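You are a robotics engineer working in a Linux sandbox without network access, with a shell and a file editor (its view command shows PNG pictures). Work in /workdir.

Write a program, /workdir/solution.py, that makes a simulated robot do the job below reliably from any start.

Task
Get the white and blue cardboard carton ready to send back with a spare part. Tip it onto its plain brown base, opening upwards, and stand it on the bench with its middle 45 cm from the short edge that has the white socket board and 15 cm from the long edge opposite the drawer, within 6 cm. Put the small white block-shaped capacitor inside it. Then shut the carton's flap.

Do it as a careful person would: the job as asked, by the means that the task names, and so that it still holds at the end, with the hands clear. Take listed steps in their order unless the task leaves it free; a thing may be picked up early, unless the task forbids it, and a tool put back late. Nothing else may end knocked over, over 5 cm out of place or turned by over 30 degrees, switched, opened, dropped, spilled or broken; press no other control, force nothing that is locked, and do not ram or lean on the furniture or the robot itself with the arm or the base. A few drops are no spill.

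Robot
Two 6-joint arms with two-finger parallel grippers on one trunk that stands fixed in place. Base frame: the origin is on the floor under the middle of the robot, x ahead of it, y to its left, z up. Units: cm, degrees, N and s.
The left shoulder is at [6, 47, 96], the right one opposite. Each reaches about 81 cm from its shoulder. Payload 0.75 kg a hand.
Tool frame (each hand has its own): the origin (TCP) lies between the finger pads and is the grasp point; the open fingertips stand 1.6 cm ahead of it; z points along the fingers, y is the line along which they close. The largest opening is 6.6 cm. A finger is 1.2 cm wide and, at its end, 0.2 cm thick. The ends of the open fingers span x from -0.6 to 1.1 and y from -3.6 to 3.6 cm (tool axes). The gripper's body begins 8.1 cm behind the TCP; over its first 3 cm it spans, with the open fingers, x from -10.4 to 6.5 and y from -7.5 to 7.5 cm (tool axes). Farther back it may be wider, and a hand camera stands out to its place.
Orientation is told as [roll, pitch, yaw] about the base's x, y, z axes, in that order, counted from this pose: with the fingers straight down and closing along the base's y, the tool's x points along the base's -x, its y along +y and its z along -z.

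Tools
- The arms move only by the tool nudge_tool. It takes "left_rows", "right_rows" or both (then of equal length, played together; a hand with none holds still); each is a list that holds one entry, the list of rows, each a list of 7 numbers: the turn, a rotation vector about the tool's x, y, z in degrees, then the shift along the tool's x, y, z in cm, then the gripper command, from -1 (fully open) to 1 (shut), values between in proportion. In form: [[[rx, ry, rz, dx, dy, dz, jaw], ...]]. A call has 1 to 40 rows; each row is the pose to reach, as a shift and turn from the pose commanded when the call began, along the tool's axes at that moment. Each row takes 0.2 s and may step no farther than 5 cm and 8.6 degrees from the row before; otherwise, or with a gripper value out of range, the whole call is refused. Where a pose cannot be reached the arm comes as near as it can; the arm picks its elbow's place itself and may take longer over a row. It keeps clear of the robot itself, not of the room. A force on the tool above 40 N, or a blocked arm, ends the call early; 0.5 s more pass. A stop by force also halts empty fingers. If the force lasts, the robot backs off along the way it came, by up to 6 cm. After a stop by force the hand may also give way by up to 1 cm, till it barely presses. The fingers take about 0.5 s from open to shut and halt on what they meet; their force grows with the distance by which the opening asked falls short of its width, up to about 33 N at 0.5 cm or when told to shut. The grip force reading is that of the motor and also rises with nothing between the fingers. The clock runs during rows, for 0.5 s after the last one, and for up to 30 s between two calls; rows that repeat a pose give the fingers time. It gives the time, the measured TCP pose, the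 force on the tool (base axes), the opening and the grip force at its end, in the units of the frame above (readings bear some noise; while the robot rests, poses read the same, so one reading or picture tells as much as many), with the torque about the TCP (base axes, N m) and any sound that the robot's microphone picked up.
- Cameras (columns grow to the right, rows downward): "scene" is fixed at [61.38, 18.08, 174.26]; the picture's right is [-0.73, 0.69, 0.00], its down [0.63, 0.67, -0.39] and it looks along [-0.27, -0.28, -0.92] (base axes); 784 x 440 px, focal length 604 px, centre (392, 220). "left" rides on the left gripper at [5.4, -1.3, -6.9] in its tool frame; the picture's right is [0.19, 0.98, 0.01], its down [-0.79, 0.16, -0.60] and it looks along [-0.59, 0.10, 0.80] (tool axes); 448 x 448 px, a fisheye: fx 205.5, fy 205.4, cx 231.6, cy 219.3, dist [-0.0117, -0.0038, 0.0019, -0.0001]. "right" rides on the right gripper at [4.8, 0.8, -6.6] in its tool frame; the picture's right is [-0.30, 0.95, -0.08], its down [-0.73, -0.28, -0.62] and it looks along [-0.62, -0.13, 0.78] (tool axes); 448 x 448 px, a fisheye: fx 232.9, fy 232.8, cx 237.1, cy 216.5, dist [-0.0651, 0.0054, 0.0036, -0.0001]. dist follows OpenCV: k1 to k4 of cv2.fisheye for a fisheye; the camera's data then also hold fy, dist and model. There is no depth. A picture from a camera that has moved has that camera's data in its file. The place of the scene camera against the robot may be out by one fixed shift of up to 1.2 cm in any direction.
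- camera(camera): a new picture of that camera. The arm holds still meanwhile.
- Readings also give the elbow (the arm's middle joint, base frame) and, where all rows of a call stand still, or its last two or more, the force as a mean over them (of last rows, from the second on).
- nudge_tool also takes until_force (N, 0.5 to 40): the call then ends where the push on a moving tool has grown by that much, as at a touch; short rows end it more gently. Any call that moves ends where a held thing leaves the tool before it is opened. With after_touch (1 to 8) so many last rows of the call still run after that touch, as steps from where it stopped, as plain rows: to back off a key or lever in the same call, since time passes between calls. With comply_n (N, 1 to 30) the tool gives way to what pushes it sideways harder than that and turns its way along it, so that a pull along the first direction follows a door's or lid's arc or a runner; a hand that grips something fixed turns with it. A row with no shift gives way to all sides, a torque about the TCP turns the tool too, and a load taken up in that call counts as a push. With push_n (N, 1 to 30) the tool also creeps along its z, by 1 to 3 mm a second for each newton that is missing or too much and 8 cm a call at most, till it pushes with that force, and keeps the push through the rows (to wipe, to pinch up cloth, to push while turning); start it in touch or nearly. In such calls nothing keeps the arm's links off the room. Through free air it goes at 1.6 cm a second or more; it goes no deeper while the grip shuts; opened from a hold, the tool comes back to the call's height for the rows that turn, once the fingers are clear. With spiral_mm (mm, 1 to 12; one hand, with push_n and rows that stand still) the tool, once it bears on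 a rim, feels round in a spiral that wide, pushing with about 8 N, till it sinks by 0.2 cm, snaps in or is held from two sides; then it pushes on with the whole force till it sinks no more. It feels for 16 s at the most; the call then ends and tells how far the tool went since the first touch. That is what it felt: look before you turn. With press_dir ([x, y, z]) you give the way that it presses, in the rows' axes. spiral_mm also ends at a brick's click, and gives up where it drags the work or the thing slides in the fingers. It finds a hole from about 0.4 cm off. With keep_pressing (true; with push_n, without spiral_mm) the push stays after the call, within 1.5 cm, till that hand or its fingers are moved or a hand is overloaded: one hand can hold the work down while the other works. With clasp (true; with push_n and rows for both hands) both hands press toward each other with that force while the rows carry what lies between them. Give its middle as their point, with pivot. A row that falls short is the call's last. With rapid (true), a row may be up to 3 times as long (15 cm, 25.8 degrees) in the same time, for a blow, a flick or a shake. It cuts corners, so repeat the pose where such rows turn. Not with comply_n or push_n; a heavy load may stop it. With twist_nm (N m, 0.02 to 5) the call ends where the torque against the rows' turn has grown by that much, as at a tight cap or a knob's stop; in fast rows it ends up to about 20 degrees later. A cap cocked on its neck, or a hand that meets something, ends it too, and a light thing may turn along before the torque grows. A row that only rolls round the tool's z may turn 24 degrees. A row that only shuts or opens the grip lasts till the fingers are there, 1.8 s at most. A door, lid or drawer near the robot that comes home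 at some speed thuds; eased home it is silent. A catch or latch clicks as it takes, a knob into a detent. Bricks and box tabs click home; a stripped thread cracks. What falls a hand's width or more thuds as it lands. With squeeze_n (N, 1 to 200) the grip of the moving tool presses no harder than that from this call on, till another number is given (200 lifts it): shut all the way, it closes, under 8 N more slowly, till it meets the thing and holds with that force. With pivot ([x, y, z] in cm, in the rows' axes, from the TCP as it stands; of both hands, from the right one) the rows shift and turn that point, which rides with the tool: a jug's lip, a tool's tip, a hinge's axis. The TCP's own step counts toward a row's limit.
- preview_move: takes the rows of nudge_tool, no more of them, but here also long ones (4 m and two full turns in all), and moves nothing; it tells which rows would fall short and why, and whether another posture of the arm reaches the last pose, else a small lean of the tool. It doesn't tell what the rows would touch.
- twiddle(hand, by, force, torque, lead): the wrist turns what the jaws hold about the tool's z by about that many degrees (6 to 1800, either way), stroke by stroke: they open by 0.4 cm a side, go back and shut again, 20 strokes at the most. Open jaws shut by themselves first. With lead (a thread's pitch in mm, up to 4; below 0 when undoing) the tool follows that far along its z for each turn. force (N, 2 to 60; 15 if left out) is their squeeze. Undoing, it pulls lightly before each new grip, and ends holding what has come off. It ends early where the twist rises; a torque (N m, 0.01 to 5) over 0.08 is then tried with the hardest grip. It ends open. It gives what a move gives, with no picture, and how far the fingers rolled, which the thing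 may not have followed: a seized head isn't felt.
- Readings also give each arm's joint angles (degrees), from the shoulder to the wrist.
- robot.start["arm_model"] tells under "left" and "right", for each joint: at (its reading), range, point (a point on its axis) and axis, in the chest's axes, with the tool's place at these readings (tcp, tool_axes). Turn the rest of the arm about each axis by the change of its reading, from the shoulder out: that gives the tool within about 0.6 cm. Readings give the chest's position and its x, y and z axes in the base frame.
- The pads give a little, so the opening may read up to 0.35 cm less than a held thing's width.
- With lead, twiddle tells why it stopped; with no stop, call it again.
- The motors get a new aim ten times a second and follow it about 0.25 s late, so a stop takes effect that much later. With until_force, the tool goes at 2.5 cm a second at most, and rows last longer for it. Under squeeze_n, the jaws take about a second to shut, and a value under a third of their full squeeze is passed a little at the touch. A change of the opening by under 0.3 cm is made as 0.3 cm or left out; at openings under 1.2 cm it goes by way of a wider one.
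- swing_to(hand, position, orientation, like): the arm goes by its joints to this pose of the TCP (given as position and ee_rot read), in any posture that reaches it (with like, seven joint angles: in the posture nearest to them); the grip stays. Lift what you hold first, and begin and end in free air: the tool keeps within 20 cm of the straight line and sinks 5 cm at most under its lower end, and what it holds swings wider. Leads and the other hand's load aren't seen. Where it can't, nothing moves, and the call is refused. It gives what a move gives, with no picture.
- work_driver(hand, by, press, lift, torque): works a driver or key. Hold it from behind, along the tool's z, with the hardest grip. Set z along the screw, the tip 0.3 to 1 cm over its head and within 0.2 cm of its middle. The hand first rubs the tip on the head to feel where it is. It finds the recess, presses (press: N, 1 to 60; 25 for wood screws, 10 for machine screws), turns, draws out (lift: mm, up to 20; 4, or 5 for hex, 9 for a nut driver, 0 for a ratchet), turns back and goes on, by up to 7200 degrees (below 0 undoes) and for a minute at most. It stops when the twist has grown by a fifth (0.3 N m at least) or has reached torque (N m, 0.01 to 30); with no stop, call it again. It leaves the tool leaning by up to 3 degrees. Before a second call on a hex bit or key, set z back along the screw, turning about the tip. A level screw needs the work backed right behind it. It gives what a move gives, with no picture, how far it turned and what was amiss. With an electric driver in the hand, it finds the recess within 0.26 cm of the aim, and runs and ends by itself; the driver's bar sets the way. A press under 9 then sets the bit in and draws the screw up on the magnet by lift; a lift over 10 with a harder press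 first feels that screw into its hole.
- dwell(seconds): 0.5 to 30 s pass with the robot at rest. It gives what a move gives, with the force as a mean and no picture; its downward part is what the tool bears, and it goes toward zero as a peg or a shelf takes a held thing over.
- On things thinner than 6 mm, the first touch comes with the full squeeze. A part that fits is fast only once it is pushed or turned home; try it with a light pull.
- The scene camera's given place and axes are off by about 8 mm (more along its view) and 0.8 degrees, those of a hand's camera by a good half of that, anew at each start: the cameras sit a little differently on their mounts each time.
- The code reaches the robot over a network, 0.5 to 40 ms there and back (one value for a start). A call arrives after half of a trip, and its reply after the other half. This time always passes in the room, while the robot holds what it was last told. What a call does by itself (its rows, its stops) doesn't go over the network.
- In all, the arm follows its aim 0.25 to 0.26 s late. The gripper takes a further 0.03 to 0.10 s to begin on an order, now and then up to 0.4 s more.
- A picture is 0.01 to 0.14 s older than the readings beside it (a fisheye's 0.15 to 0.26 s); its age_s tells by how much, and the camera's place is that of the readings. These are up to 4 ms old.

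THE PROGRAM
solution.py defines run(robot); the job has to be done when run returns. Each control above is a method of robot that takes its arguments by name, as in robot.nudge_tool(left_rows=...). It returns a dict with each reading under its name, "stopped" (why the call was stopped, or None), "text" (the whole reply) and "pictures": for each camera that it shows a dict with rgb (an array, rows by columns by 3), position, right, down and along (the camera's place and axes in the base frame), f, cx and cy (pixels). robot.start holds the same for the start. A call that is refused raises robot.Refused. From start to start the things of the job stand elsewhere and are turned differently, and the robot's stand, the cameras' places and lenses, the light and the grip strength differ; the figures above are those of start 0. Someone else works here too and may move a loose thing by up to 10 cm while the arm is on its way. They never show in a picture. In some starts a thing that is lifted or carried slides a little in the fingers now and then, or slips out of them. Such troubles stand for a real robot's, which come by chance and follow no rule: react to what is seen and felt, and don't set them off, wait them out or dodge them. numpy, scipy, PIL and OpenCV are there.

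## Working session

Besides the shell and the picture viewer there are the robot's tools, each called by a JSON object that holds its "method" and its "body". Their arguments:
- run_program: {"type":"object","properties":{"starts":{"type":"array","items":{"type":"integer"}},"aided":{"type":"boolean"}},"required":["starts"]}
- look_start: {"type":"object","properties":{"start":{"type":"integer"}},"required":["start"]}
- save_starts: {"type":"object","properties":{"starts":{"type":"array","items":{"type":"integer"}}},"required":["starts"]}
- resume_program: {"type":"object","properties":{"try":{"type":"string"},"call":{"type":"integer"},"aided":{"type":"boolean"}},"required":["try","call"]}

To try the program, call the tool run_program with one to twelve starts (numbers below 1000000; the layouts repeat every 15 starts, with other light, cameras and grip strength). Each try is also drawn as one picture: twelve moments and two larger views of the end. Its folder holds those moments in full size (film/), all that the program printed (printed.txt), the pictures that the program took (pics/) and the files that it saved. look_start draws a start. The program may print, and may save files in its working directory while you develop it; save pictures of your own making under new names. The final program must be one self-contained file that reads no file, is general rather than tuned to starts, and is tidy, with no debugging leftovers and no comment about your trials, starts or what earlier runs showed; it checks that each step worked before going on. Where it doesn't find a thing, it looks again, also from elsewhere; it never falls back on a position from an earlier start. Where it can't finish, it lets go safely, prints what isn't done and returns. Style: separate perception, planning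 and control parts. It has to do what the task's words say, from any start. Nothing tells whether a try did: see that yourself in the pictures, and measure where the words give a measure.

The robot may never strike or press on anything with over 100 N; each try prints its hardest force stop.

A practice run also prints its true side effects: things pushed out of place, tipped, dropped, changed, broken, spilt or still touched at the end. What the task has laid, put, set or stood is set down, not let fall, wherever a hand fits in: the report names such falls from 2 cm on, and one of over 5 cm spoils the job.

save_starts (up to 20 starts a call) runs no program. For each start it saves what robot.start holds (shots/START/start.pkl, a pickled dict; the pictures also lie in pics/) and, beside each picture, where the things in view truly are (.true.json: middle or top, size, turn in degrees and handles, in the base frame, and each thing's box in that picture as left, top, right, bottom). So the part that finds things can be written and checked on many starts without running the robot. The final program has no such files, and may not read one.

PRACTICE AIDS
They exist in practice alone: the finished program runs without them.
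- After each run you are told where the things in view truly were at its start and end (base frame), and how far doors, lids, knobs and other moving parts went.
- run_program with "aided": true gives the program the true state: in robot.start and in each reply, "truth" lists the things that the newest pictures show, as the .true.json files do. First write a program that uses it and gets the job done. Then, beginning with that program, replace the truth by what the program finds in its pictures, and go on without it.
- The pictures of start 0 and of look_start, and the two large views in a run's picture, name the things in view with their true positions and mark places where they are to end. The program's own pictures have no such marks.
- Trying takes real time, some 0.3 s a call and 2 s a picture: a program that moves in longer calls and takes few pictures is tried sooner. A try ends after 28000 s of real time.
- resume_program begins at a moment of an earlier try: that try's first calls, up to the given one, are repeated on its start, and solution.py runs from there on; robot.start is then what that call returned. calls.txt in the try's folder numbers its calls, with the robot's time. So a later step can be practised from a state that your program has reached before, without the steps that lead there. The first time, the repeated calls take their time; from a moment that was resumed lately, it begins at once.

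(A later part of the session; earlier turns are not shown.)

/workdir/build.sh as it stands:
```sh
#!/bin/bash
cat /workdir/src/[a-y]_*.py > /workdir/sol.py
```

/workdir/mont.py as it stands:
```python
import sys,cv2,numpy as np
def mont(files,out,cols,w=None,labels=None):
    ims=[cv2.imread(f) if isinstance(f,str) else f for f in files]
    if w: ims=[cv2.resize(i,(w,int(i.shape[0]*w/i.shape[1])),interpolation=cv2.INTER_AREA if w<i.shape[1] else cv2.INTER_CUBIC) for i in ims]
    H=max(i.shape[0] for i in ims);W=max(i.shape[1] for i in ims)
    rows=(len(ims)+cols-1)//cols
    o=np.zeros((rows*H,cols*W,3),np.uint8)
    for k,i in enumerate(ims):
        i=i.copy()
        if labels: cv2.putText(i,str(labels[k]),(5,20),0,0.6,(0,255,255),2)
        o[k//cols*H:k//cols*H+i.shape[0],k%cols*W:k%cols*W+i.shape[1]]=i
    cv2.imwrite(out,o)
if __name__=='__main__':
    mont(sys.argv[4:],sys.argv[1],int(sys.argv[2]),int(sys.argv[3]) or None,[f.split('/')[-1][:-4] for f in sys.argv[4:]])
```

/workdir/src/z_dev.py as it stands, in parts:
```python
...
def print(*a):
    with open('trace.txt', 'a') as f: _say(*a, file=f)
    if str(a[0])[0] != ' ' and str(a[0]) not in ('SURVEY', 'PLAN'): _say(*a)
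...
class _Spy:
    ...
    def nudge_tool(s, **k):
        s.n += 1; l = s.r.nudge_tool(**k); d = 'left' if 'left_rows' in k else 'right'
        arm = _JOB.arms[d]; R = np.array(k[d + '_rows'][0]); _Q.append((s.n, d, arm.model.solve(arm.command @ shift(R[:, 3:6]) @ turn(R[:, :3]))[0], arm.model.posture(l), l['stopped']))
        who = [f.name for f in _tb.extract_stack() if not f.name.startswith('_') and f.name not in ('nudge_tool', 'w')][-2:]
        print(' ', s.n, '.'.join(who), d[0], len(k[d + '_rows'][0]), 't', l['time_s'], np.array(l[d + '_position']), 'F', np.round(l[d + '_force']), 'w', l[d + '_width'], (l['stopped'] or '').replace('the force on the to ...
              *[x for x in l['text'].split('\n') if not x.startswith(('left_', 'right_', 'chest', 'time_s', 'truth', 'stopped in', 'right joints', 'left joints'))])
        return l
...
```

```bash
cd /workdir && sed -n 200,420p src/g_job.py; cat src/z_dev.py src/z_extra.txt; cat tr.sh show.py ed.py t15.py t10.py
```

```text
        if self.put_back:
            self.put_back()
            self.put_back = None
        self.park(self.arms.values())

    def park(self, arms):
        for arm in arms:
            if np.abs(arm.posture - arm.model.PARKED).max() > 12.0:
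                self.go(arm, arm.model.PARKED)

    def go(self, arm, posture, loaded=False):
        clear = plan_escape(self.scene, arm.model, arm.pose, arm.opening)
        if clear is not None:
            arm.glide([clear], arm.SLOW)
        route = plan_route(self.scene, arm.model, arm.posture, posture, arm.opening, loaded)
        arm.swing(route, arm.STEADY if loaded else arm.FAST)

    def travel(self, arm, pose, loaded=False):
        self.park(other for other in self.arms.values() if other is not arm)
        model = arm.model
        posture = model.solve(model.within_reach(model.as_read(pose)))[0]
        self.go(arm, np.clip(posture, model.LOW, model.HIGH - 1), loaded)

    def hover_over(self, point, distance, slant=10.0):
        """Brings a hand's camera to look at the point. Gives that arm."""
        plan = affordable(plan_look(self.scene, self.models_near(point), point, distance, slant), "take a look")
        arm = self.arms[plan.model.side]
        self.travel(arm, plan.path[0])
        arm.grip(FULL_OPENING)
        return arm

    def approach_carton(self, plan, opening):
        """Brings the tool to the path's second pose, looking at the carton from the first two. Gives the arm."""
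        scene, arm = self.scene, self.arms[plan.model.side]
        arm.grip(opening)
        self.travel(arm, scene.carton.pose @ plan.path[0])
        self.eyes.check_carton(scene, arm)
        arm.glide(scene.carton.pose @ plan.path[:2])
        self.eyes.check_carton(scene, arm)
        arm.settle(scene.carton.pose @ plan.path[1])
        return arm

    # ---- Looking ----

    def search_carton(self, spots, height_doubt):
        """Looks for the carton through a hand's camera, from high above one spot after the other."""
        for spot in spots:
            view = self.eyes.hand_view(self.hover_over(spot, 40.0), spot)
            carton = find_carton(view, self.scene.height, height_doubt)
            if carton:
                return carton
        raise Setback("the carton was not found")

    def survey(self):
        """Finds everything anew while the arms are out of the way."""
        scene = self.scene
        view = self.eyes.scene_view(scene.focus)
        scene.carton = (self.eyes.track_carton(scene, view)
                        or self.search_carton([scene.focus, *scene.lookouts], 0.15))
        scene.clutter.update(view, scene.carton)
        if not scene.filled:
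            self.eyes.seek_capacitor(scene, view)

    def get_bearings(self):
        """Finds the carton and the bench's edges; a hand looks round for what the scene camera misses."""
        ahead = np.array([[45.0, y, USUAL_BENCH_HEIGHT] for y in (0.0, -40.0, 40.0, 75.0, -75.0)])
        carton = find_carton(self.eyes.scene_view(), USUAL_BENCH_HEIGHT, 0.7) or self.search_carton(ahead, 0.7)
        self.scene = scene = unexplored_scene(carton.corners[:, 2].min(), carton)
        views = list(self.eyes.check_carton(scene, self.hover_over(scene.focus, 36.0)))
        bench = find_bench(views, scene.focus)
        for heading in range(0, 360, 90):
            if bench is not None and socket_board_share(views, bench) > 0.04:
                break
            aside = turn(Z, heading) @ (np.eye(4) if bench is None else bench @ turn(Z, 135.0))
            views.append(self.eyes.hand_view(self.hover_over(scene.focus + 14.0 * aside[:3, 0], 36.0), scene.focus))
            bench = find_bench(views, scene.focus)
        if bench is None:
            raise Setback("the bench's edges were not found")
        scene.bench, scene.clutter, self.knows_bench = bench, Clutter(bench), True
        scene.clutter.update(views[1], scene.carton)

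    # ---- The steps ----

    def stand_carton(self):
        scene = self.scene
        plan = affordable(plan_carry(scene, [arm.model for arm in self.arms.values()]), "carry the carton")
        arm, hold = self.approach_carton(plan, WALL_OPENING), plan.hold
        arm.glide(scene.carton.pose @ plan.path[2:], arm.SLOW)
        self.eyes.check_carton(scene, arm)
        arm.settle(scene.carton.pose @ plan.path[-1])
        self.put_back = lambda: self.give_up_carton(arm, hold)
        arm.grip(0.0)
        pinched = Carton(arm.pose @ inverse(hold), scene.carton.flap)
        arm.glide(carry_path(scene, pinched, plan.target)[:1] @ hold, arm.SLOW)
        hold = self.eyes.check_hold(scene, arm, hold)
        arm.glide(carry_path(scene, scene.carton, plan.target) @ hold)
        hold = self.eyes.check_hold(scene, arm, hold)
        arm.glide([raised(plan.target, 1.8) @ hold], arm.SLOW)
        hold = self.eyes.check_hold(scene, arm, hold)
        self.set_carton_down(arm, hold, plan.target)
        self.put_back = None

    def set_carton_down(self, arm, hold, pose):
        arm.touch(pose @ hold, 1.0)
        arm.grip(WALL_OPENING)
        self.scene.carton = self.scene.lowered(replace(self.scene.carton, pose=arm.pose @ inverse(hold)))

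    def give_up_carton(self, arm, hold):
        """Sets the carton down where it is, in case the hand still has it."""
        held = replace(self.scene.carton, pose=arm.pose @ inverse(hold))
        self.set_carton_down(arm, hold, self.scene.lowered(held).pose)

    def slide_carton(self):
        scene = self.scene
        plan = affordable(plan_push(scene, self.models_near(scene.focus)), "slide the carton to its place")
        arm = self.approach_carton(plan, 0.0)
        path = scene.carton.pose @ plan.path[2:]
        arm.glide(path, arm.SLOW)
        scene.carton = replace(scene.carton, pose=path[1] @ inverse(path[0]) @ scene.carton.pose)

    def widen_flap(self):
        scene = self.scene
        plan = affordable(plan_sweep(scene, self.models_near(scene.focus), WIDE_FLAP), "open the flap wider")
        arm = self.approach_carton(plan, 0.0)
        path = scene.carton.pose @ plan.path
        arm.glide(path[2:-1], arm.SLOW)
        scene.carton = replace(scene.carton, flap=WIDE_FLAP)
        arm.settle(path[-2])
        arm.glide(path[-1:])

    def fill_carton(self):
        scene = self.scene
        if scene.capacitor is None:
            self.search_capacitor()
        if not scene.filled:
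            self.lay_in(*self.take_capacitor())

    def search_capacitor(self):
        """Looks over the bench, and into the carton, with a hand's camera."""
        scene = self.scene
        for spot in (scene.focus, *scene.lookouts):
            _, view = self.eyes.check_carton(scene, self.hover_over(spot, 28.0))
            self.eyes.seek_capacitor(scene, view)
            if scene.filled or scene.capacitor is not None:
                return
        scene.ruled_out = ()
        raise Setback("the capacitor was not found")

    def take_capacitor(self):
        """Gives the arm that holds the capacitor and the capacitor's pose in its hand."""
        scene = self.scene
        pick = min((plan_pick(scene, model) for model in self.models_near(scene.focus)),
                   key=lambda option: option.cost + plan_drop(scene, option.model).cost)
        arm = self.arms[affordable(pick, "take the capacitor").model.side]
        self.travel(arm, scene.capacitor @ pick.path[0])
        arm.grip(pick.opening)
        self.eyes.check_capacitor(scene, arm)
        pick = affordable(plan_pick(scene, arm.model, arm.pose), "take the capacitor")
        arm.grip(pick.opening)
        arm.glide(scene.capacitor @ pick.path[1:2])
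        self.eyes.check_capacitor(scene, arm)
        _, above, down = scene.capacitor @ affordable(plan_pick(scene, arm.model, arm.pose), "take the capacitor").path
        arm.glide([above], arm.SLOW)
        arm.settle(above)
        arm.touch(down, 0.8)
        self.put_back = lambda: self.give_up_capacitor(arm, down)
        arm.grip(0.0)
        load, scene.capacitor = inverse(down) @ scene.capacitor, None
        arm.glide([raised(down, 4.0)], arm.SLOW)
        self.expect_load(arm)
        return arm, load

    @staticmethod
    def expect_load(arm):
        if not arm.is_loaded:
            raise Setback("the capacitor is not in the hand")

    def give_up_capacitor(self, arm, down):
        """Lays the capacitor back where it was taken, if the hand still has it."""
        if arm.is_loaded:
            self.travel(arm, raised(down, 4.0), loaded=True)
            arm.touch(down, 1.0)
        arm.grip(arm.opening + 2.0)

    def lay_in(self, arm, load):
        scene = self.scene
        path = affordable(plan_drop(scene, arm.model, load, arm.opening), "reach into the carton").path
        self.travel(arm, scene.carton.pose @ path[0], loaded=True)
        self.eyes.check_carton(scene, arm)
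        arm.settle(scene.carton.pose @ path[0])
        arm.glide(scene.carton.pose @ path[1:2], arm.SLOW)
        self.eyes.check_carton(scene, arm)
        self.expect_load(arm)
        arm.touch(scene.carton.pose @ path[2], 0.5)
        self.put_back = None
        arm.grip(arm.opening + RELEASE)
        arm.glide(scene.carton.pose @ path[1::-1], arm.SLOW)
        _, view = self.eyes.check_carton(scene, arm)
        scene.filled = pale_area_inside(view, scene.carton) > 2.5

    def shut_flap(self):
        scene = self.scene
        plan = affordable(plan_sweep(scene, self.models_near(scene.focus), 0.0), "shut the flap")
        arm = self.approach_carton(plan, 0.0)
        path = scene.carton.pose @ plan.path
        arm.glide(path[2:-2], arm.SLOW)
        scene.carton = replace(scene.carton, flap=0.0)
        arm.touch(path[-2], 1.2, force=6.0)
        arm.glide(path[-1:])
        self.eyes.check_carton(scene, self.hover_over(scene.carton.centre, 25.0, slant=45.0))


def run(robot):
    undone = Job(robot).do()
    print("Not done: " + "; ".join(undone) + "." if undone else "The carton stands packed and shut at its place.")


# ---- development wrapper ----
import pickle as _pickle, sys as _sys, time as _time, os as _os, traceback as _tb
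_sys.path.insert(0, '/workdir')
import dev as _dev
np.set_printoptions(precision=1, suppress=True, linewidth=220)
_LOG = []; _TH = {}; _Q = []
_say = print
def print(*a):
    with open('trace.txt', 'a') as f: _say(*a, file=f)
    if str(a[0])[0] != ' ' and str(a[0]) not in ('SURVEY', 'PLAN'): _say(*a)
def _true():
    if 'torch carton' in _TH and 'carton flap' in _TH:
        c, R, f = _dev.true_carton(_TH); return Carton(_dev.T(c, R), f)
class _Spy:
    def __init__(s, r):
        s.r = r; s.Refused = r.Refused; s.start = dict(r.start); s.n = 0
        if 'arm_model' not in s.start or 'left' not in s.start.get('pictures', {}):
            s.start.update(r.dwell(seconds=.5)); s.start['arm_model'] = _dev.load(0)[0]['arm_model']
            s.start['pictures'] = {c: r.camera(camera=c)['pictures'][c] for c in ('left', 'right', 'scene')}
        _TH.update(_dev.things(s.start.get('truth', [])))
    def dwell(s, **k):
        s.n += 1; return s.r.dwell(**k)
    def camera(s, **k):
        s.n += 1; r = s.r.camera(**k); _TH.update(_dev.things(r.get('truth', []))); s.pic = r['pictures'][k['camera']]; return r
    def nudge_tool(s, **k):
        s.n += 1; l = s.r.nudge_tool(**k); d = 'left' if 'left_rows' in k else 'right'
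        arm = _JOB.arms[d]; R = np.array(k[d + '_rows'][0]); _Q.append((s.n, d, arm.model.solve(arm.command @ shift(R[:, 3:6]) @ turn(R[:, :3]))[0], arm.model.posture(l), l['stopped']))
        who = [f.name for f in _tb.extract_stack() if not f.name.startswith('_') and f.name not in ('nudge_tool', 'w')][-2:]
        print(' ', s.n, '.'.join(who), d[0], len(k[d + '_rows'][0]), 't', l['time_s'], np.array(l[d + '_position']), 'F', np.round(l[d + '_force']), 'w', l[d + '_width'], (l['stopped'] or '').replace('the force on the tool changed by as much as was asked', 'TOUCH').split('; the comm')[0],
              *[x for x in l['text'].split('\n') if not x.startswith(('left_', 'right_', 'chest', 'time_s', 'truth', 'stopped in', 'right joints', 'left joints'))])
        return l
def _wrap(owner, name, after):
    f = owner[name] if isinstance(owner, dict) else getattr(owner, name)
    def w(*a, **k):
        r = f(*a, **k); after(r, *a); return r
    owner.__setitem__(name, w) if isinstance(owner, dict) else setattr(owner, name, w)
def _cart(k):
    if k is None: return 'NONE'
    t = _true(); o = f'{k.centre} tilt {k.tilt:.1f} flap {k.flap:.1f}'
    if t is not None:
        a, b = difference(t.pose, k.pose); o += f' | true low {t.corners[:8, 2].min():.1f} tilt {t.tilt:.1f} flap {t.flap} err {a}{b}'
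    return o
def _logview(v, eyes, arm=None, *a):
    arm = arm if isinstance(arm, Arm) else None; _AG.clear()
    _LOG.append(dict(pic=eyes.robot.pic, pose=v.pose.copy(), blind=v.blind > .1, th=dict(_TH), n=eyes.robot.n, who=[f.name for f in _tb.extract_stack()][-8:],
                     side=arm and arm.side, read=arm and arm.read_pose, tool=arm and arm.pose, opening=arm and arm.opening,
                     scene=_JOB.scene and (_JOB.scene.bench, _JOB.scene.carton.pose, _JOB.scene.carton.flap, _JOB.scene.capacitor)))
_wrap(Eyes, 'scene_view', _logview); _wrap(Eyes, 'hand_view', _logview)
_AG = []
_wrap(globals(), 'agreement', lambda r, *a: _AG.append(r))
def _refit(r, e, arm, exp, *a):
    r = r[0]
    _LOG[-1]['expected'] = (exp.pose, exp.flap); _LOG[-1]['fit'] = r and (r.pose, r.flap, arm.pose)
    print('  refit', len(_LOG) - 1, np.round(np.array(_AG[-3:]).ravel() * 100), _cart(r), 'mis', *arm.model.misreading)
_wrap(Eyes, '_refit', _refit)
_wrap(Job, 'survey', lambda r, j: (sc := j.scene) and print('SURVEY', len(_LOG) - 1, _cart(sc.carton), 'bench %.1f miss %.1f' % (sc.height, sc.miss), 'cup', sc.clutter.cup, 'filled', sc.filled))
_wrap(globals(), 'affordable', lambda r, p, deed: print('PLAN', deed, p.model.side, '%.1f' % p.cost, 'z', p.path[-1][:3, 2]))
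_wrap(globals(), 'plan_drop', lambda r, *a: print('  drop %.1f' % r.cost))
exec(open('/workdir/src/z_extra.txt').read())
_init = Job.__init__
def _jinit(s, r):
    global _JOB; _JOB = s; _init(s, r)
Job.__init__ = _jinit
_run = run
def run(robot):
    t = _time.time()
    try: _run(_Spy(robot))
    finally:
        _pickle.dump(_LOG, open('log.pkl', 'wb')); _pickle.dump(_Q, open('q.pkl', 'wb')); print('real', round(_time.time() - t))
def _cap(tag):
    def f(r, *a):
        c = _TH.get('fan capacitor'); e = ''
        if c and _true() is not None:
            e = f"err {origin(r.pose) - c['centre'] - _JOB.scene.carton.centre + _true().centre} yaw {(np.degrees(np.arctan2(r.pose[1, 0], r.pose[0, 0])) - c['yaw'] + 180) % 360 - 180:.0f} tilt {c['tilt']}"
        print('  ' + tag, len(_LOG) - 1, '%.2f' % r.score, r.legible, origin(r.pose), r.pose[2, :3], e)
    return f
_wrap(globals(), 'find_capacitor', _cap('cap')); _wrap(globals(), 'gauge_capacitor', _cap('gauge'))
_wrap(globals(), 'pale_area_inside', lambda r, *a: print('  pale %.1f' % r))
_wrap(globals(), 'find_bench', lambda r, v, n: print('  bench', len(v), None if r is None else (origin(r), round(socket_board_share(v, r), 2))))
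Job.MOST_STEPS = 12
#!/bin/bash
# usage: tr.sh 018_16 from to [all]
f=runs/${1/_/_start}/trace.txt
if [ -z "$4" ]; then grep -vE '^ +[0-9]+ ' $f; else cat $f; fi | sed -E 's/ +/ /g; s/\[ /\[/g; s/ \]/\]/g' | cut -c1-200 | sed -n "${2:-1},${3:-200}p"
from dev import *
import sol as S
from mont import mont
ims=[];lab=[]
for a in sys.argv[1:]:
    run,ks=a.split(':');L=log(run)
    for k in ks.split(','):
        raw=k.endswith('r');k=int(k.rstrip('r'));e=L[k];v=log_view(S,e);lab.append(f'{run}:{k}')
        f=e.get('fit') or e.get('expected') or (L[min(k+1,len(L)-1)].get('fit')) or L[min(k+1,len(L)-1)]['scene'][1:3];c=S.Carton(*f[:2])
        if e['side'] and e.get('fit'): v.pose=f[2]@S.inverse(e['tool'])@v.pose
        if raw: ims.append(np.ascontiguousarray(e['pic']['rgb'][...,::-1]))
        elif e['side']: im=shown(v,2);draw_carton(S,v,c,im,k=2);ims.append(im)
        else: ims.append(crop_carton(S,v,c,448,40))
mont(ims,'v/a.png',min(4,len(ims)),380,lab)
class F:
    def __init__(s,n):
        import glob
        s.p=glob.glob(f'/workdir/src/{n}_*.py')[0]
    s=property(lambda s:open(s.p).read())
    def rep(s,a,b,n=1):
        t=s.s
        if t.count(a)!=n: print('!!! EDIT FAILED',t.count(a),repr(a[:70]));return s
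        open(s.p,'w').write(t.replace(a,b));return s
    def between(s,a,b,new):
        t=s.s
        try: i=t.index(a);j=t.index(b,i+1) if b else len(t)
        except ValueError: print('!!! EDIT FAILED',repr(a[:70]));return s
        open(s.p,'w').write(t[:i]+new+t[j:]);return s
import os;os.environ['OMP_NUM_THREADS']=os.environ['OPENBLAS_NUM_THREADS']='1'
from dev import *
import sol as S,types
from multiprocessing import Pool
np.set_printoptions(precision=1,suppress=True,linewidth=200)
AG=[];_ag=S.agreement
def ag(*a):
    r=_ag(*a);AG.append(r);return r
S.agreement=ag
def truth(e):
    if 'carton flap' not in e['th']: return None
    c,R,f=true_carton(e['th']);return S.Carton(T(c,R),f)
class A:
    def __init__(s,e):
        s.read_pose=e['read'];s.opening=e['opening'];s.side=e['side'];s.model=S.ArmModel(e['side'],None,S.inverse(e['tool'])@e['pose']);s.model.misreading=S.difference(e['read'],e['tool'])
    pose=property(lambda s:s.model.as_seen(s.read_pose))
def replay(L,k,off=np.zeros(3)):
    e=L[k];ey=S.Eyes(None,[]);ey.scene_view=lambda f:log_view(S,L[k-1]);ey.hand_view=lambda a,f:log_view(S,e)
    arm=A(e);ex=S.Carton(S.shift(off)@e['expected'][0],e['expected'][1]);sc=S.Scene(e['scene'][0],None,ex);AG.clear();ok=True
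    try:
        if 'check_hold' in e['who']: ey.check_hold(sc,arm,S.inverse(ex.pose)@arm.pose)
        else: ey.check_carton(sc,arm)
    except S.Setback: ok=False
    return ok,sc.carton,arm
def one(run):
    L=log(run);o=[];base=None;n=0;lo=[1,1];rng=np.random.default_rng(0)
    for k,e in enumerate(L):
        if 'expected' not in e: continue
        ok,c,arm=replay(L,k);t=truth(e) or S.Carton(*(e['fit'] or e['expected'])[:2]);n+=1
        if base is None: base=c.centre-t.centre
        err=c.centre-t.centre-base;ea=S.norm(S.difference(t.pose,c.pose)[0]);a=np.round(np.array(AG).ravel()*100).astype(int)
        if ok: lo=np.minimum(lo,[AG[0][0],AG[1][0]])
        if not ok or S.norm(err)>.9 or ea>3.5 or abs(c.flap-t.flap)>7: o.append(f' {k} {ok} {a} {err} {ea:.1f} flap {c.flap:.0f}/{t.flap:.0f} {e["who"][-5:-3]}')
        if len(sys.argv)>2 and ok and 'check_hold' not in e['who']:
            ok2,c2,_=replay(L,k,rng.uniform(2.5,6)*S.turn(S.Z,rng.uniform(0,360))[:3,0])
            if ok2: o.append(f'  missed move {k} {np.round(np.array(AG).ravel()*100).astype(int)} {c2.centre-c.centre}')
    return f'{run} n {n} lowest {lo*100}\n'+'\n'.join(o)
if __name__=='__main__':
    for r in Pool(2).imap(one,sys.argv[1].split(',')):print(r)
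import os;os.environ['OMP_NUM_THREADS']=os.environ['OPENBLAS_NUM_THREADS']='1'
from dev import *
import sol as S,time
from multiprocessing import Pool
from dataclasses import replace
np.set_printoptions(precision=1,suppress=True,linewidth=200)
def true_scene(s):
    st,th=load(s);c,R,f=true_carton(th);tb=true_bench(th)
    if tb is None: return None,None
    k=S.Carton(T(c,R),f);v=scene_view(S,st,c-[0,0,4]);b=T(*tb)
    cl=S.Clutter(b);cl.update(v,S.Carton(*K[s]))
    if 'plastic cup' in th: cl.cup=((th['plastic cup']['centre']-tb[0])@tb[1])[:2]
    cap=th.get('fan capacitor');cap=cap and S.shift(cap['centre'])@S.turn(S.Z,cap['yaw'])
    if cap is not None: cl.taken&=S.norm(cl.grid-cap[:3,3])>5
    cl._measure()
    return S.Scene(b,cl,k,cap),list(models(S,st).values())
K=pickle.load(open('v/cartons.pkl','rb'))
def one(s):
    sc,ms=true_scene(s)
    if sc is None: return ''
    t=time.time();p=S.plan_carry(sc,ms);t1=time.time()-t
    tg=S.inverse(sc.bench)@p.target;g=p.path[-1]
    o='%3d %s f%3.0f carry %s %.1f pad %s z %s mis %2.0f at %s yaw %4.0f'%(s,'lie' if sc.carton.tilt>45 else 'std',sc.carton.flap,p.model.side[0],p.cost,S.apply(g,S.PAD[None])[0],g[:3,2],S.norm(S.difference(g,p.hold)[0]),tg[:2,3],np.degrees(np.arctan2(tg[1,0],tg[0,0])))
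    sc=replace(sc,carton=S.Carton(p.target,sc.carton.flap));near=S.reaching(ms,sc.goal)
    q=S.plan_sweep(sc,near,S.WIDE_FLAP);o+=' open %s %.1f'%(q.model.side[0],q.cost)
    d0=min(S.plan_drop(sc,m).cost for m in near)
    sc=replace(sc,carton=S.Carton(p.target,S.WIDE_FLAP))
    if sc.capacitor is not None:
        a,b=min(((S.plan_pick(sc,m),S.plan_drop(sc,m)) for m in near),key=lambda x:x[0].cost+x[1].cost)
        o+=' pick %s %.1f/%.1f drop %.1f (%.1f)'%(a.model.side[0],a.cost,a.opening,b.cost,d0)
    q=S.plan_sweep(sc,near,0);o+=' shut %s %.1f'%(q.model.side[0],q.cost)
    return o+' t %.0f %.0f'%(t1,time.time()-t)
if __name__=='__main__':
    for r in Pool(2).imap(one,eval(sys.argv[1])):print(r)
```

```bash
cd /workdir && ./build.sh && time python t10.py "range(0,30)" | cut -c1-190; cat dev.py | head -80
```

```text
  0 std f 82 carry r 1.1 pad [-0.   7.9  1.6] z [-0.5 -0.2 -0.8] mis 12 at [45.  11.4] yaw  180 open r 0.7 pick r 0.1/5.4 drop 1.4 (16.1) shut r 1.9 t 3 5
  1 lie f 88 carry l 1.4 pad [4.9 2.2 0.7] z [-0.2 -0.3 -0.9] mis 12 at [46.4 13.6] yaw  105 open l 0.6 pick l 0.0/5.4 drop 0.5 (6.3) shut l 0.0 t 2 4
  2 std f 95 carry r 0.4 pad [4.9 2.2 0.8] z [ 0.  -0.5 -0.9] mis  0 at [45.  11.4] yaw  180 open r 0.6 pick r 0.0/5.4 drop 1.0 (3.2) shut r 0.8 t 2 4
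  3 lie f 93 carry r 1.7 pad [4.9 0.  0.8] z [ 0.  -0.7 -0.7] mis  0 at [45.  11.4] yaw  180 open r 0.6 pick r 0.0/5.4 drop 0.8 (7.9) shut r 1.3 t 2 4
  4 std f 94 carry r 2.4 pad [2.2 7.9 0.7] z [ 0.3 -0.2 -0.9] mis 12 at [45. 15.] yaw  150 open r 0.4 pick r 0.0/5.4 drop 0.1 (1.4) shut r 0.0 t 3 7
  5 lie f 88 carry r 1.8 pad [4.9 2.2 0.8] z [-0.2 -0.5 -0.8] mis 12 at [45. 13.] yaw  165 open r 0.6 pick r 0.0/5.4 drop 1.6 (16.6) shut r 0.4 t 3 4

  7 std f 76 carry r 0.6 pad [-1.2 -7.9  1.6] z [-0.5  0.  -0.9] mis  0 at [45. 15.] yaw  150 open r 0.4 pick r 0.5/5.4 drop 0.1 (13.3) shut r 0.0 t 2 4
  8 std f 65 carry r 1.3 pad [-0.   7.9  0.8] z [-0.5 -0.2 -0.8] mis 12 at [43.6 13.6] yaw  180 open r 0.7 pick r 0.0/5.4 drop 0.9 (14.8) shut r 0.7 t 3 4
  9 lie f 75 carry r 4.0 pad [4.9 0.  1.6] z [-0.1 -0.9 -0.5] mis 12 at [45.  11.4] yaw  180 open r 0.7 pick r 0.0/5.4 drop 1.8 (64.7) shut r 1.6 t 3 5
 10 std f 72 carry l 1.3 pad [-0.   7.9  1.6] z [-0.5 -0.2 -0.8] mis 12 at [46.4 13.6] yaw  105 open l 0.8 pick l 0.0/5.4 drop 0.3 (15.7) shut l 0.0 t 2 4
 11 lie f 89 carry r 2.1 pad [4.9 0.  0.8] z [ 0.  -0.7 -0.7] mis  0 at [45.  11.4] yaw  180 open r 0.6 pick r 0.2/5.4 drop 1.6 (10.9) shut r 1.6 t 3 5
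 12 lie f 88 carry r 0.6 pad [0.  7.9 0.8] z [-0.3  0.  -1. ] mis  0 at [46.4 13.6] yaw  135 open r 1.2 pick r 0.0/5.4 drop 0.2 (4.0) shut r 0.1 t 3 4
 13 lie f 75 carry r 2.3 pad [0.  7.9 1.6] z [-0.5 -0.2 -0.8] mis 12 at [47.5 12.5] yaw  135 open r 1.7 pick r 0.0/5.4 drop 0.1 (10.8) shut r 0.1 t 4 7
 14 lie f 90 carry r 1.4 pad [-1.2  7.9  0.8] z [-0.5 -0.2 -0.8] mis 12 at [45. 15.] yaw  180 open r 0.6 pick r 0.0/5.4 drop 0.7 (4.6) shut r 0.6 t 2 4
 15 std f100 carry r 1.4 pad [-1.2  7.9  0.8] z [-0.5 -0.2 -0.8] mis 12 at [45.  11.4] yaw  180 open r 0.5 pick r 0.1/5.4 drop 1.4 (2.8) shut r 1.9 t 3 5
 16 lie f 84 carry l 1.3 pad [4.9 2.2 0.8] z [-0.2 -0.5 -0.8] mis 12 at [45. 15.] yaw  120 open l 0.4 pick l 0.0/5.4 drop 0.1 (6.4) shut l 0.1 t 2 4
 17 std f 82 carry r 0.8 pad [4.9 2.2 0.8] z [-0.2 -0.5 -0.8] mis 12 at [45.  11.4] yaw  180 open r 0.6 pick r 0.0/5.4 drop 1.0 (12.7) shut r 0.7 t 3 4
 18 lie f 86 carry r 0.8 pad [4.9 0.  0.8] z [-0.2 -0.5 -0.8] mis 12 at [45.  11.4] yaw  180 open r 0.6 pick r 0.0/5.4 drop 0.8 (14.1) shut r 1.3 t 2 4
 19 std f 69 carry l 5.5 pad [-0.   7.9  1.6] z [-0.7 -0.  -0.7] mis 17 at [42.5 12.5] yaw  165 open r 1.2 pick r 0.0/5.4 drop 0.1 (14.7) shut r 0.0 t 4 7
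 20 lie f 76 carry r 3.4 pad [4.9 0.  1.6] z [-0.1 -0.9 -0.5] mis 12 at [45.  11.4] yaw  180 open r 0.6 pick r 0.0/5.4 drop 0.7 (12.6) shut r 0.8 t 3 4
 21 lie f 84 carry r 0.7 pad [-1.2  7.9  0.8] z [-0.5  0.  -0.9] mis  0 at [45. 15.] yaw  165 open r 0.4 pick r 0.0/5.4 drop 0.1 (6.2) shut r 0.0 t 2 4
 22 std f 75 carry l 2.7 pad [-1.2  7.9  1.6] z [-0.7 -0.  -0.7] mis 17 at [42.5 12.5] yaw  165 open l 1.0 pick r 0.5/5.4 drop 0.1 (10.1) shut r 0.0 t 4 7
 23 std f 98 carry r 0.6 pad [0.  7.9 0.7] z [-0.3 -0.2 -0.9] mis 12 at [45. 13.] yaw  180 open r 0.5 pick r 0.0/5.4 drop 0.8 (1.6) shut r 0.8 t 2 4
 24 lie f 81 carry r 3.7 pad [4.9 0.  0.8] z [-0.1 -0.7 -0.7] mis 12 at [45.  11.4] yaw  180 open r 0.7 pick r 0.0/5.4 drop 1.9 (20.6) shut r 1.6 t 2 4
 25 std f 72 carry l 4.7 pad [-1.2  7.9  1.6] z [-0.7 -0.1 -0.7] mis 12 at [42.5 12.5] yaw -135 open r 0.6 pick r 0.0/5.4 drop 0.1 (18.4) shut r 0.0 t 4 8
 26 lie f 90 carry r 2.0 pad [4.9 0.  0.8] z [ 0.  -0.7 -0.7] mis  0 at [45.  11.4] yaw  180 open r 0.6 pick r 0.2/5.4 drop 1.6 (7.1) shut r 1.6 t 2 4
 27 lie f 86 carry r 0.8 pad [-1.2  7.9  0.8] z [-0.5  0.  -0.9] mis  0 at [45. 15.] yaw  180 open r 0.3 pick r 0.1/5.4 drop 0.1 (6.4) shut r 0.1 t 2 4
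 28 lie f 73 carry r 2.8 pad [-1.2 -7.9  1.6] z [-0.7  0.1 -0.7] mis 12 at [46.4 13.6] yaw  120 open r 0.5 pick r 1.6/6.5 drop 0.1 (13.1) shut r 0.0 t 2 4
 29 lie f 90 carry r 1.4 pad [-1.2  7.9  0.8] z [-0.5 -0.2 -0.8] mis 12 at [45. 15.] yaw  180 open r 0.6 pick r 0.0/5.4 drop 0.7 (5.6) shut r 0.6 t 2 4
import pickle,json,glob,sys
import numpy as np,cv2
def load(s):
    st=pickle.load(open(f'/workdir/shots/{s}/start.pkl','rb'))
    th={}
    for c in ('scene','left','right'):
        for t in json.load(open(f'/workdir/shots/{s}/pics/000_{c}.true.json'))['things']:
            th.setdefault(t['name']+('_top' if 'top' in t else ''),t)
    return st,th
def things(l):
    return {t['name']+('_top' if 'top' in t else ''):t for t in l}
def true_carton(th):
    c=np.array(th['torch carton']['centre']); f=th['carton flap']
    ax=np.array(f['axis']); ax/=np.linalg.norm(ax)
    p=np.array(f['pivot'])-c; p-=ax*(p@ax); p/=np.linalg.norm(p)
    # local x: hinge->front, z up, y = z cross x ; axis=-y
    y=-ax; q=np.cross(y,p)
    pl=np.array([-5.0,0,3.5]);pl/=np.linalg.norm(pl); ql=np.cross([0,1,0],pl)
    R=np.c_[p,y,q]@np.c_[pl,[0,1,0],ql].T
    return c,R,f['now']
def true_bench(th):
    b=th.get('bench back strip_top')
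    if b is None: return None
    a=np.radians(b['yaw']+180); u=np.array([np.cos(a),np.sin(a),0]); v=np.array([-u[1],u[0],0])
    return np.array(b['top'])-68*u-12.3*v,np.c_[u,v,[0,0,1]]
def proj(p,X):
    d=(X-p['position'])@np.c_[p['right'],p['down'],p['along']]
    if p.get('model')=='fisheye':
        r=np.hypot(d[...,0],d[...,1]); t=np.arctan2(r,d[...,2]); k=p['dist']
        td=t*(1+k[0]*t**2+k[1]*t**4+k[2]*t**6+k[3]*t**8)
        return np.stack([p['cx']+p['f']*td*d[...,0]/r,p['cy']+p['fy']*td*d[...,1]/r],-1)
    return np.stack([p['cx']+p['f']*d[...,0]/d[...,2],p['cy']+p['f']*d[...,1]/d[...,2]],-1)
def draw_carton(S,view,carton,im,col=(0,0,255),k=1):
    pts=S.edge_points(carton);_,d=carton.trace(view.eye,S.unit(pts-view.eye))
    for q in view.project(pts[d>S.norm(pts-view.eye)-.2]): cv2.circle(im,tuple(np.round((q+.5)*k-.5).astype(int).tolist()),1 if k>1 else 0,col,-1)
def crop_carton(S,view,carton,size=256,span=32):
    k=3;im=cv2.resize(np.clip(view.colour[...,::-1]*180,0,255).astype(np.uint8),None,fx=k,fy=k,interpolation=cv2.INTER_CUBIC)
    draw_carton(S,view,carton,im,k=k)
    w=int(span*k*view.focal[0]/S.norm(carton.centre-view.eye))
    return cv2.resize(cv2.getRectSubPix(im,(w,w),tuple(map(float,view.project(carton.corners.mean(0))*k))),(size,size),interpolation=cv2.INTER_AREA)
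def T(c,R):
    M=np.eye(4);M[:3,:3]=R;M[:3,3]=c;return M
def read_pose(l,side):
    from scipy.spatial.transform import Rotation as Rot
    return T(l[side+'_position'],Rot.from_euler('xyz',l[side+'_ee_rot'],degrees=True).as_matrix()@np.diag([-1,1,-1]))
def shown(view,k=1):
    return cv2.resize(np.clip(view.colour[...,::-1]*180*(1-.5*view.blind[...,None])+view.blind[...,None]*[40,0,40],0,255).astype(np.uint8),None,fx=k,fy=k,interpolation=cv2.INTER_CUBIC)
def models(S,st):
    return {side:S.ArmModel(side,np.array([6,47 if side=='left' else -47,96.]),S.inverse(read_pose(st,side))@S.camera_pose(st['pictures'][side])) for side in('left','right')}
def scene_view(S,st,focus=None):
    v=S.View(st['pictures']['scene'],focus)
    for side,m in models(S,st).items():
        b,r=m.hand_balls(6.6);a,ra=m.arm_balls(m.posture(st))
        v.hide_behind(np.r_[S.apply(read_pose(st,side),b),a],np.r_[r,ra],2.)
    return v
_logs={}
def log(run):
    if run not in _logs:
        _logs.clear();_logs[run]=pickle.load(open(glob.glob(f'/workdir/runs/{run.replace("_","_start") if "start" not in run else run}/log.pkl')[0],'rb'))
    return _logs[run]
def log_view(S,e):
    v=S.View(e['pic'],e['scene'] and np.r_[e['scene'][1][:2,3],e['scene'][0][2,3]],e['pose'].copy());v.blind=e['blind'].astype(np.float32);return v
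real	1m15.226s
user	2m12.757s
sys	0m10.421s
```

```bash
cd /workdir && ./tr.sh 019_19 1 14; echo; ./tr.sh 019_25 1 18; ls runs/019_start19 runs/019_start19/film | head -40
```

```text
PLAN take a look left 0.1 z [0.1 -0.3 -1.]
 refit 2 [99. 100. 97. 100.] [41.3 5.1 78.9] tilt 0.5 flap 68.5 | true low 75.0 tilt 0.8 flap 68.6 err [1. 0.4 -0.2][-0.1 0.5 0.4] mis [-0.3 1.3 1.7] [-0. 0.9 0.7]
 bench 2 (array([26. , 23.4, 75.4]), np.float64(0.09))
 cap 3 1.38 True [31.4 -0.1 76.3] [0. 0. 1.] err [-0.2 0.9 -0.1] yaw 0 tilt 0
SURVEY 3 [41.3 5.1 78.9] tilt 0.5 flap 68.5 | true low 75.0 tilt 0.8 flap 68.6 err [1.1 0.5 -0.1][-0.1 0.5 0.4] bench 75.4 miss 26.5 cup [9. 19.] filled False
PLAN carry the carton left 7.0 z [-0. -0.7 -0.7]
 refit 5 [99. 100. 100. 81.] [41.3 5.1 78.9] tilt 0.5 flap 68.4 | true low 75.0 tilt 0.8 flap 68.6 err [1.1 0.5 -0.1][-0.1 0.5 0.4] mis [-0.9 0.7 2.] [-0. 0.8 0.7]
 refit 7 [99. 93. 100. 71.] [41.3 5.1 78.9] tilt 0.5 flap 68.5 | true low 75.0 tilt 0.8 flap 68.6 err [1. 0.5 -0.][-0.1 0.5 0.4] mis [-1.1 0.7 2.2] [-0. 0.9 0.8]
 refit 9 [99. 86. 100. 37.] [41.5 5.1 78.9] tilt 0.5 flap 68.1 | true low 75.0 tilt 0.8 flap 68.3 err [1.1 0.4 -0.3][-0.1 0.5 0.4] mis [-0.8 0.6 2.2] [-0.2 0.8 0.9]
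 refit 11 [98. 90. 100. 41.] [42.3 5.9 83.8] tilt 12.3 flap 68.9 | true low 78.3 tilt 12.3 flap 70.4 err [1.5 -1.6 -1.][-0. 0.5 0.4] mis [0.7 -1.6 2.] [-0.1 0.9 0.9]
 refit 13 [94. 69. 100. 39.] [40.1 -19.9 81.8] tilt 5.2 flap 67.2 | true low 77.3 tilt 4.4 flap 70.2 err [0. -3.8 -0.2][0. 0.7 0.4] mis [-0.5 -2.3 2.8] [0. 1. 0.9]
 refit 15 [93. 64. 100. 39.] [40.4 -20.2 81.1] tilt 6.1 flap 67.0 | true low 76.5 tilt 4.7 flap 70.2 err [-0.5 -4. 0.1][0. 0.6 0.4] mis [-0.8 -2.8 3.2] [0. 0.9 0.9]
 cap 16 1.13 True [31.4 -0.1 76.3] [0. 0. 1.] err [-0.2 0.7 -0.1] yaw 0 tilt 0
SURVEY 16 [39.6 -19. 78.8] tilt 0.4 flap 68.7 | true low 75.0 tilt 0.6 flap 68.5 err [0.2 -0.2 -0.7][-0.2 0.6 0.3] bench 75.4 miss 3.3 cup [9. 19.] filled False

PLAN take a look left 0.1 z [0.3 -0.6 -0.8]
 refit 2 [96. 86. 98. 89.] [55. -1.4 79.6] tilt 0.2 flap 71.8 | true low 75.2 tilt 0.2 flap 72.1 err [0.2 -0.3 0.8][1. 0.3 0.9] mis [-2.6 1.1 2.3] [0.9 0.6 1.3]
 bench 2 None
PLAN take a look left 0.6 z [0.5 -0.5 -0.7]
 bench 3 None
PLAN take a look left 0.1 z [0.3 -0.4 -0.9]
 bench 4 None
PLAN take a look left 0.1 z [0.1 -0.5 -0.9]
 bench 5 None
PLAN take a look right 0.1 z [0.3 0.2 -0.9]
 bench 6 None
Setback: the bench's edges were not found.
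PLAN take a look left 0.1 z [0.3 -0.6 -0.8]
 refit 9 [96. 86. 99. 91.] [55. -1.4 79.6] tilt 0.2 flap 71.8 | true low 75.2 tilt 0.2 flap 72.1 err [0.1 -0.3 0.8][1. 0.3 0.9] mis [-2.9 1.4 2.8] [0.9 0.8 1.5]
 bench 2 (array([53.8, 20.9, 76.1]), np.float64(0.39))
 cap 10 1.80 True [37.2 -4.2 77.] [0. 0. 1.] err [-0.6 -0.7 -0.1] yaw 4 tilt 0
SURVEY 10 [55. -1.4 79.6] tilt 0.2 flap 71.7 | true low 75.2 tilt 0.2 flap 72.1 err [0.2 -0.3 0.9][1. 0.3 0.9] bench 76.1 miss 28.4 cup [6.6 18.2] filled False
PLAN carry the carton left 7.4 z [-0. -0.7 -0.7]
runs/019_start19:
calls.txt
film
film.png
log.pkl
pics
printed.txt
q.pkl
solution.py
trace.txt

runs/019_start19/film:
00_0s.png
01_17s.png
02_35s.png
03_41s.png
04_53s.png
05_73s.png
06_93s.png
07_117s.png
08_142s.png
09_159s.png
10_186s.png
11_219s.png
```

```bash
cd /workdir && python show.py 019_19:3,2r,9r,10 019_25:10,9r,16r,17
```

```text
(no output)
```

View /workdir/v/a.png

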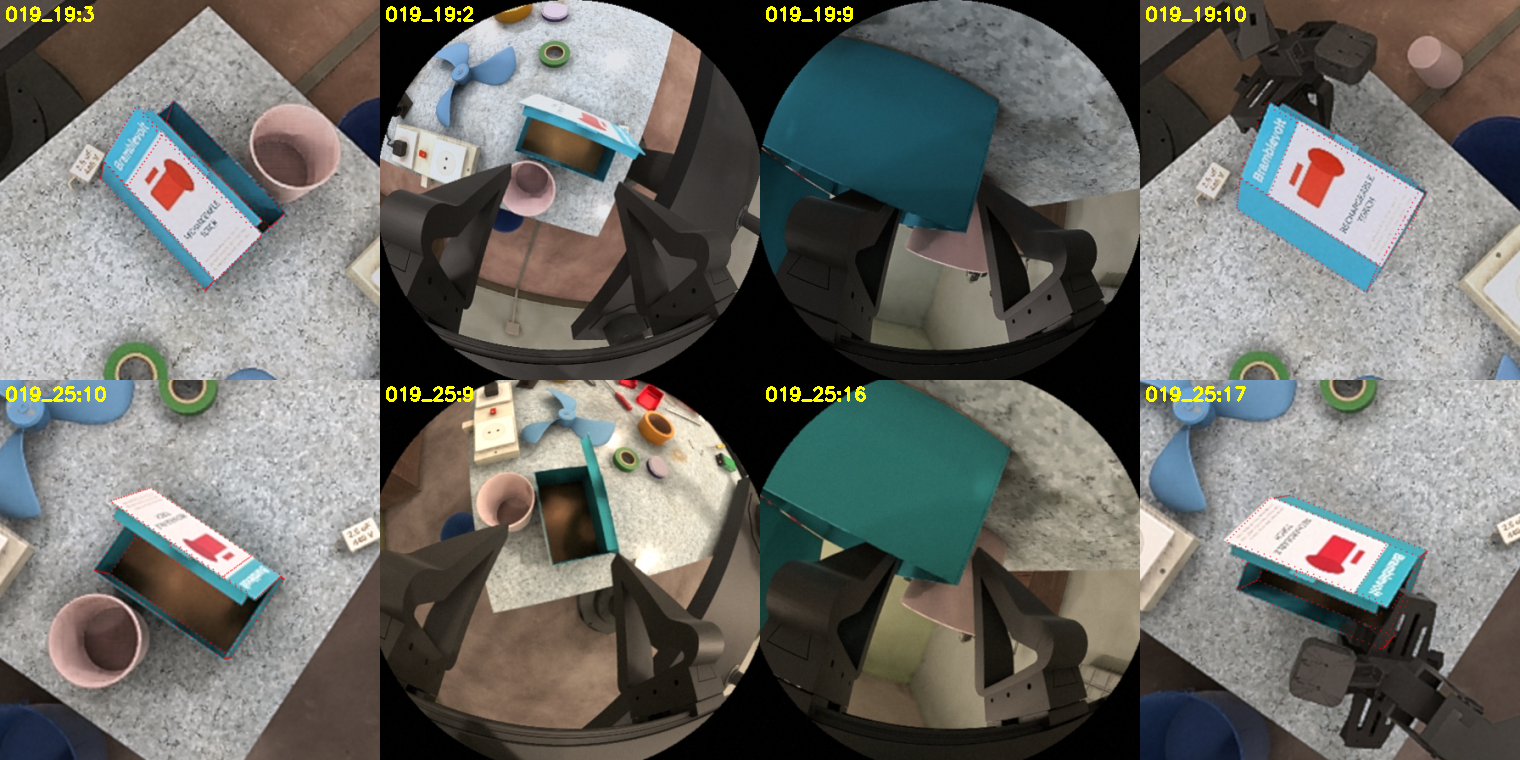

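```bash
cd /workdir && cat > solution.py <<'EOF'
import sys
sys.path.insert(0,'/workdir')
import dev
def run(robot):
    def n(rows,**k):
        r=robot.nudge_tool(right_rows=[rows],**k);print(k,len(rows),'t',r['time_s'],'w',r['right_width'],'g',r['right_grip_force'],r['stopped']);return r
    j=lambda w:1-2*w/6.6
    for sq in (200,6,2,1):
        n([[0,0,0,0,0,0,j(4)]]*2,squeeze_n=200)
        n([[0,0,0,0,0,0,1]],squeeze_n=sq)
        n([[0,0,0,0,0,0,1]])
    n([[0,0,0,0,0,0,1]],squeeze_n=200)
    raise SystemExit
EOF
```

```text
(no output)
```

{"method": "run_program", "body": {"starts": [0], "aided": true}}

```text
start 0: the program ran to its end; ended at 19 s after 13 calls; force stops 0; side effects: none; picture: runs/020_start0/film.png
truly, at the start (base frame, cm): torch carton middle [45.8, 5.2, 79.3], turned 141.0 degrees; bench back strip top [81.7, -27.6, 75.8], turned 141.0 degrees; fan capacitor middle [48.7, -10.8, 76.7], turned 112.0 degrees; torch carton top [45.8, 5.2, 76.0], turned 141.0 degrees; carton flap middle [49.0, 2.5, 88.2], turned to 81.7 degrees (shut 0.0, open 150.0); plastic cup middle [36.9, 12.2, 80.4], turned 176.0 degrees
truly, at the end (base frame, cm): torch carton middle [45.8, 5.2, 79.3], turned 141.0 degrees; bench back strip top [81.7, -27.6, 75.8], turned 141.0 degrees; fan capacitor middle [48.7, -10.8, 76.7], turned 112.0 degrees; torch carton top [45.8, 5.2, 76.0], turned 141.0 degrees; carton flap middle [49.0, 2.5, 88.2], turned to 81.7 degrees (shut 0.0, open 150.0); plastic cup middle [36.9, 12.2, 80.4], turned 176.0 degrees
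truly, parts that move: carton flap turns from 0 (shut) to 150 (open) degrees: 81.7 at the start, 81.7 to 81.7 on the way, 81.7 at the end
{'squeeze_n': 200} 2 t 1.1 w 4.0 g 0.0 None
{'squeeze_n': 200} 1 t 2.1 w 0.0 g 25.9 None
{} 1 t 2.8 w 0.0 g 26.4 None
{'squeeze_n': 200} 2 t 4.3 w 4.0 g 0.0 None
{'squeeze_n': 6} 1 t 7.3 w 0.01 g 0.1 None
{} 1 t 8.0 w 0.01 g 0.0 None
{'squeeze_n': 200} 2 t 9.6 w 4.0 g 0.2 None
{'squeeze_n': 2} 1 t 12.5 w 0.0 g 16.9 None
{} 1 t 13.2 w 0.0 g 17.1 None
{'squeeze_n': 200} 2 t 14.8 w 4.0 g 0.1 None
{'squeeze_n': 1} 1 t 17.7 w 0.01 g 0.0 None
{} 1 t 18.4 w 0.01 g 0.0 None
{'squeeze_n': 200} 1 t 19.1 w 0.01 g 0.0 None
```

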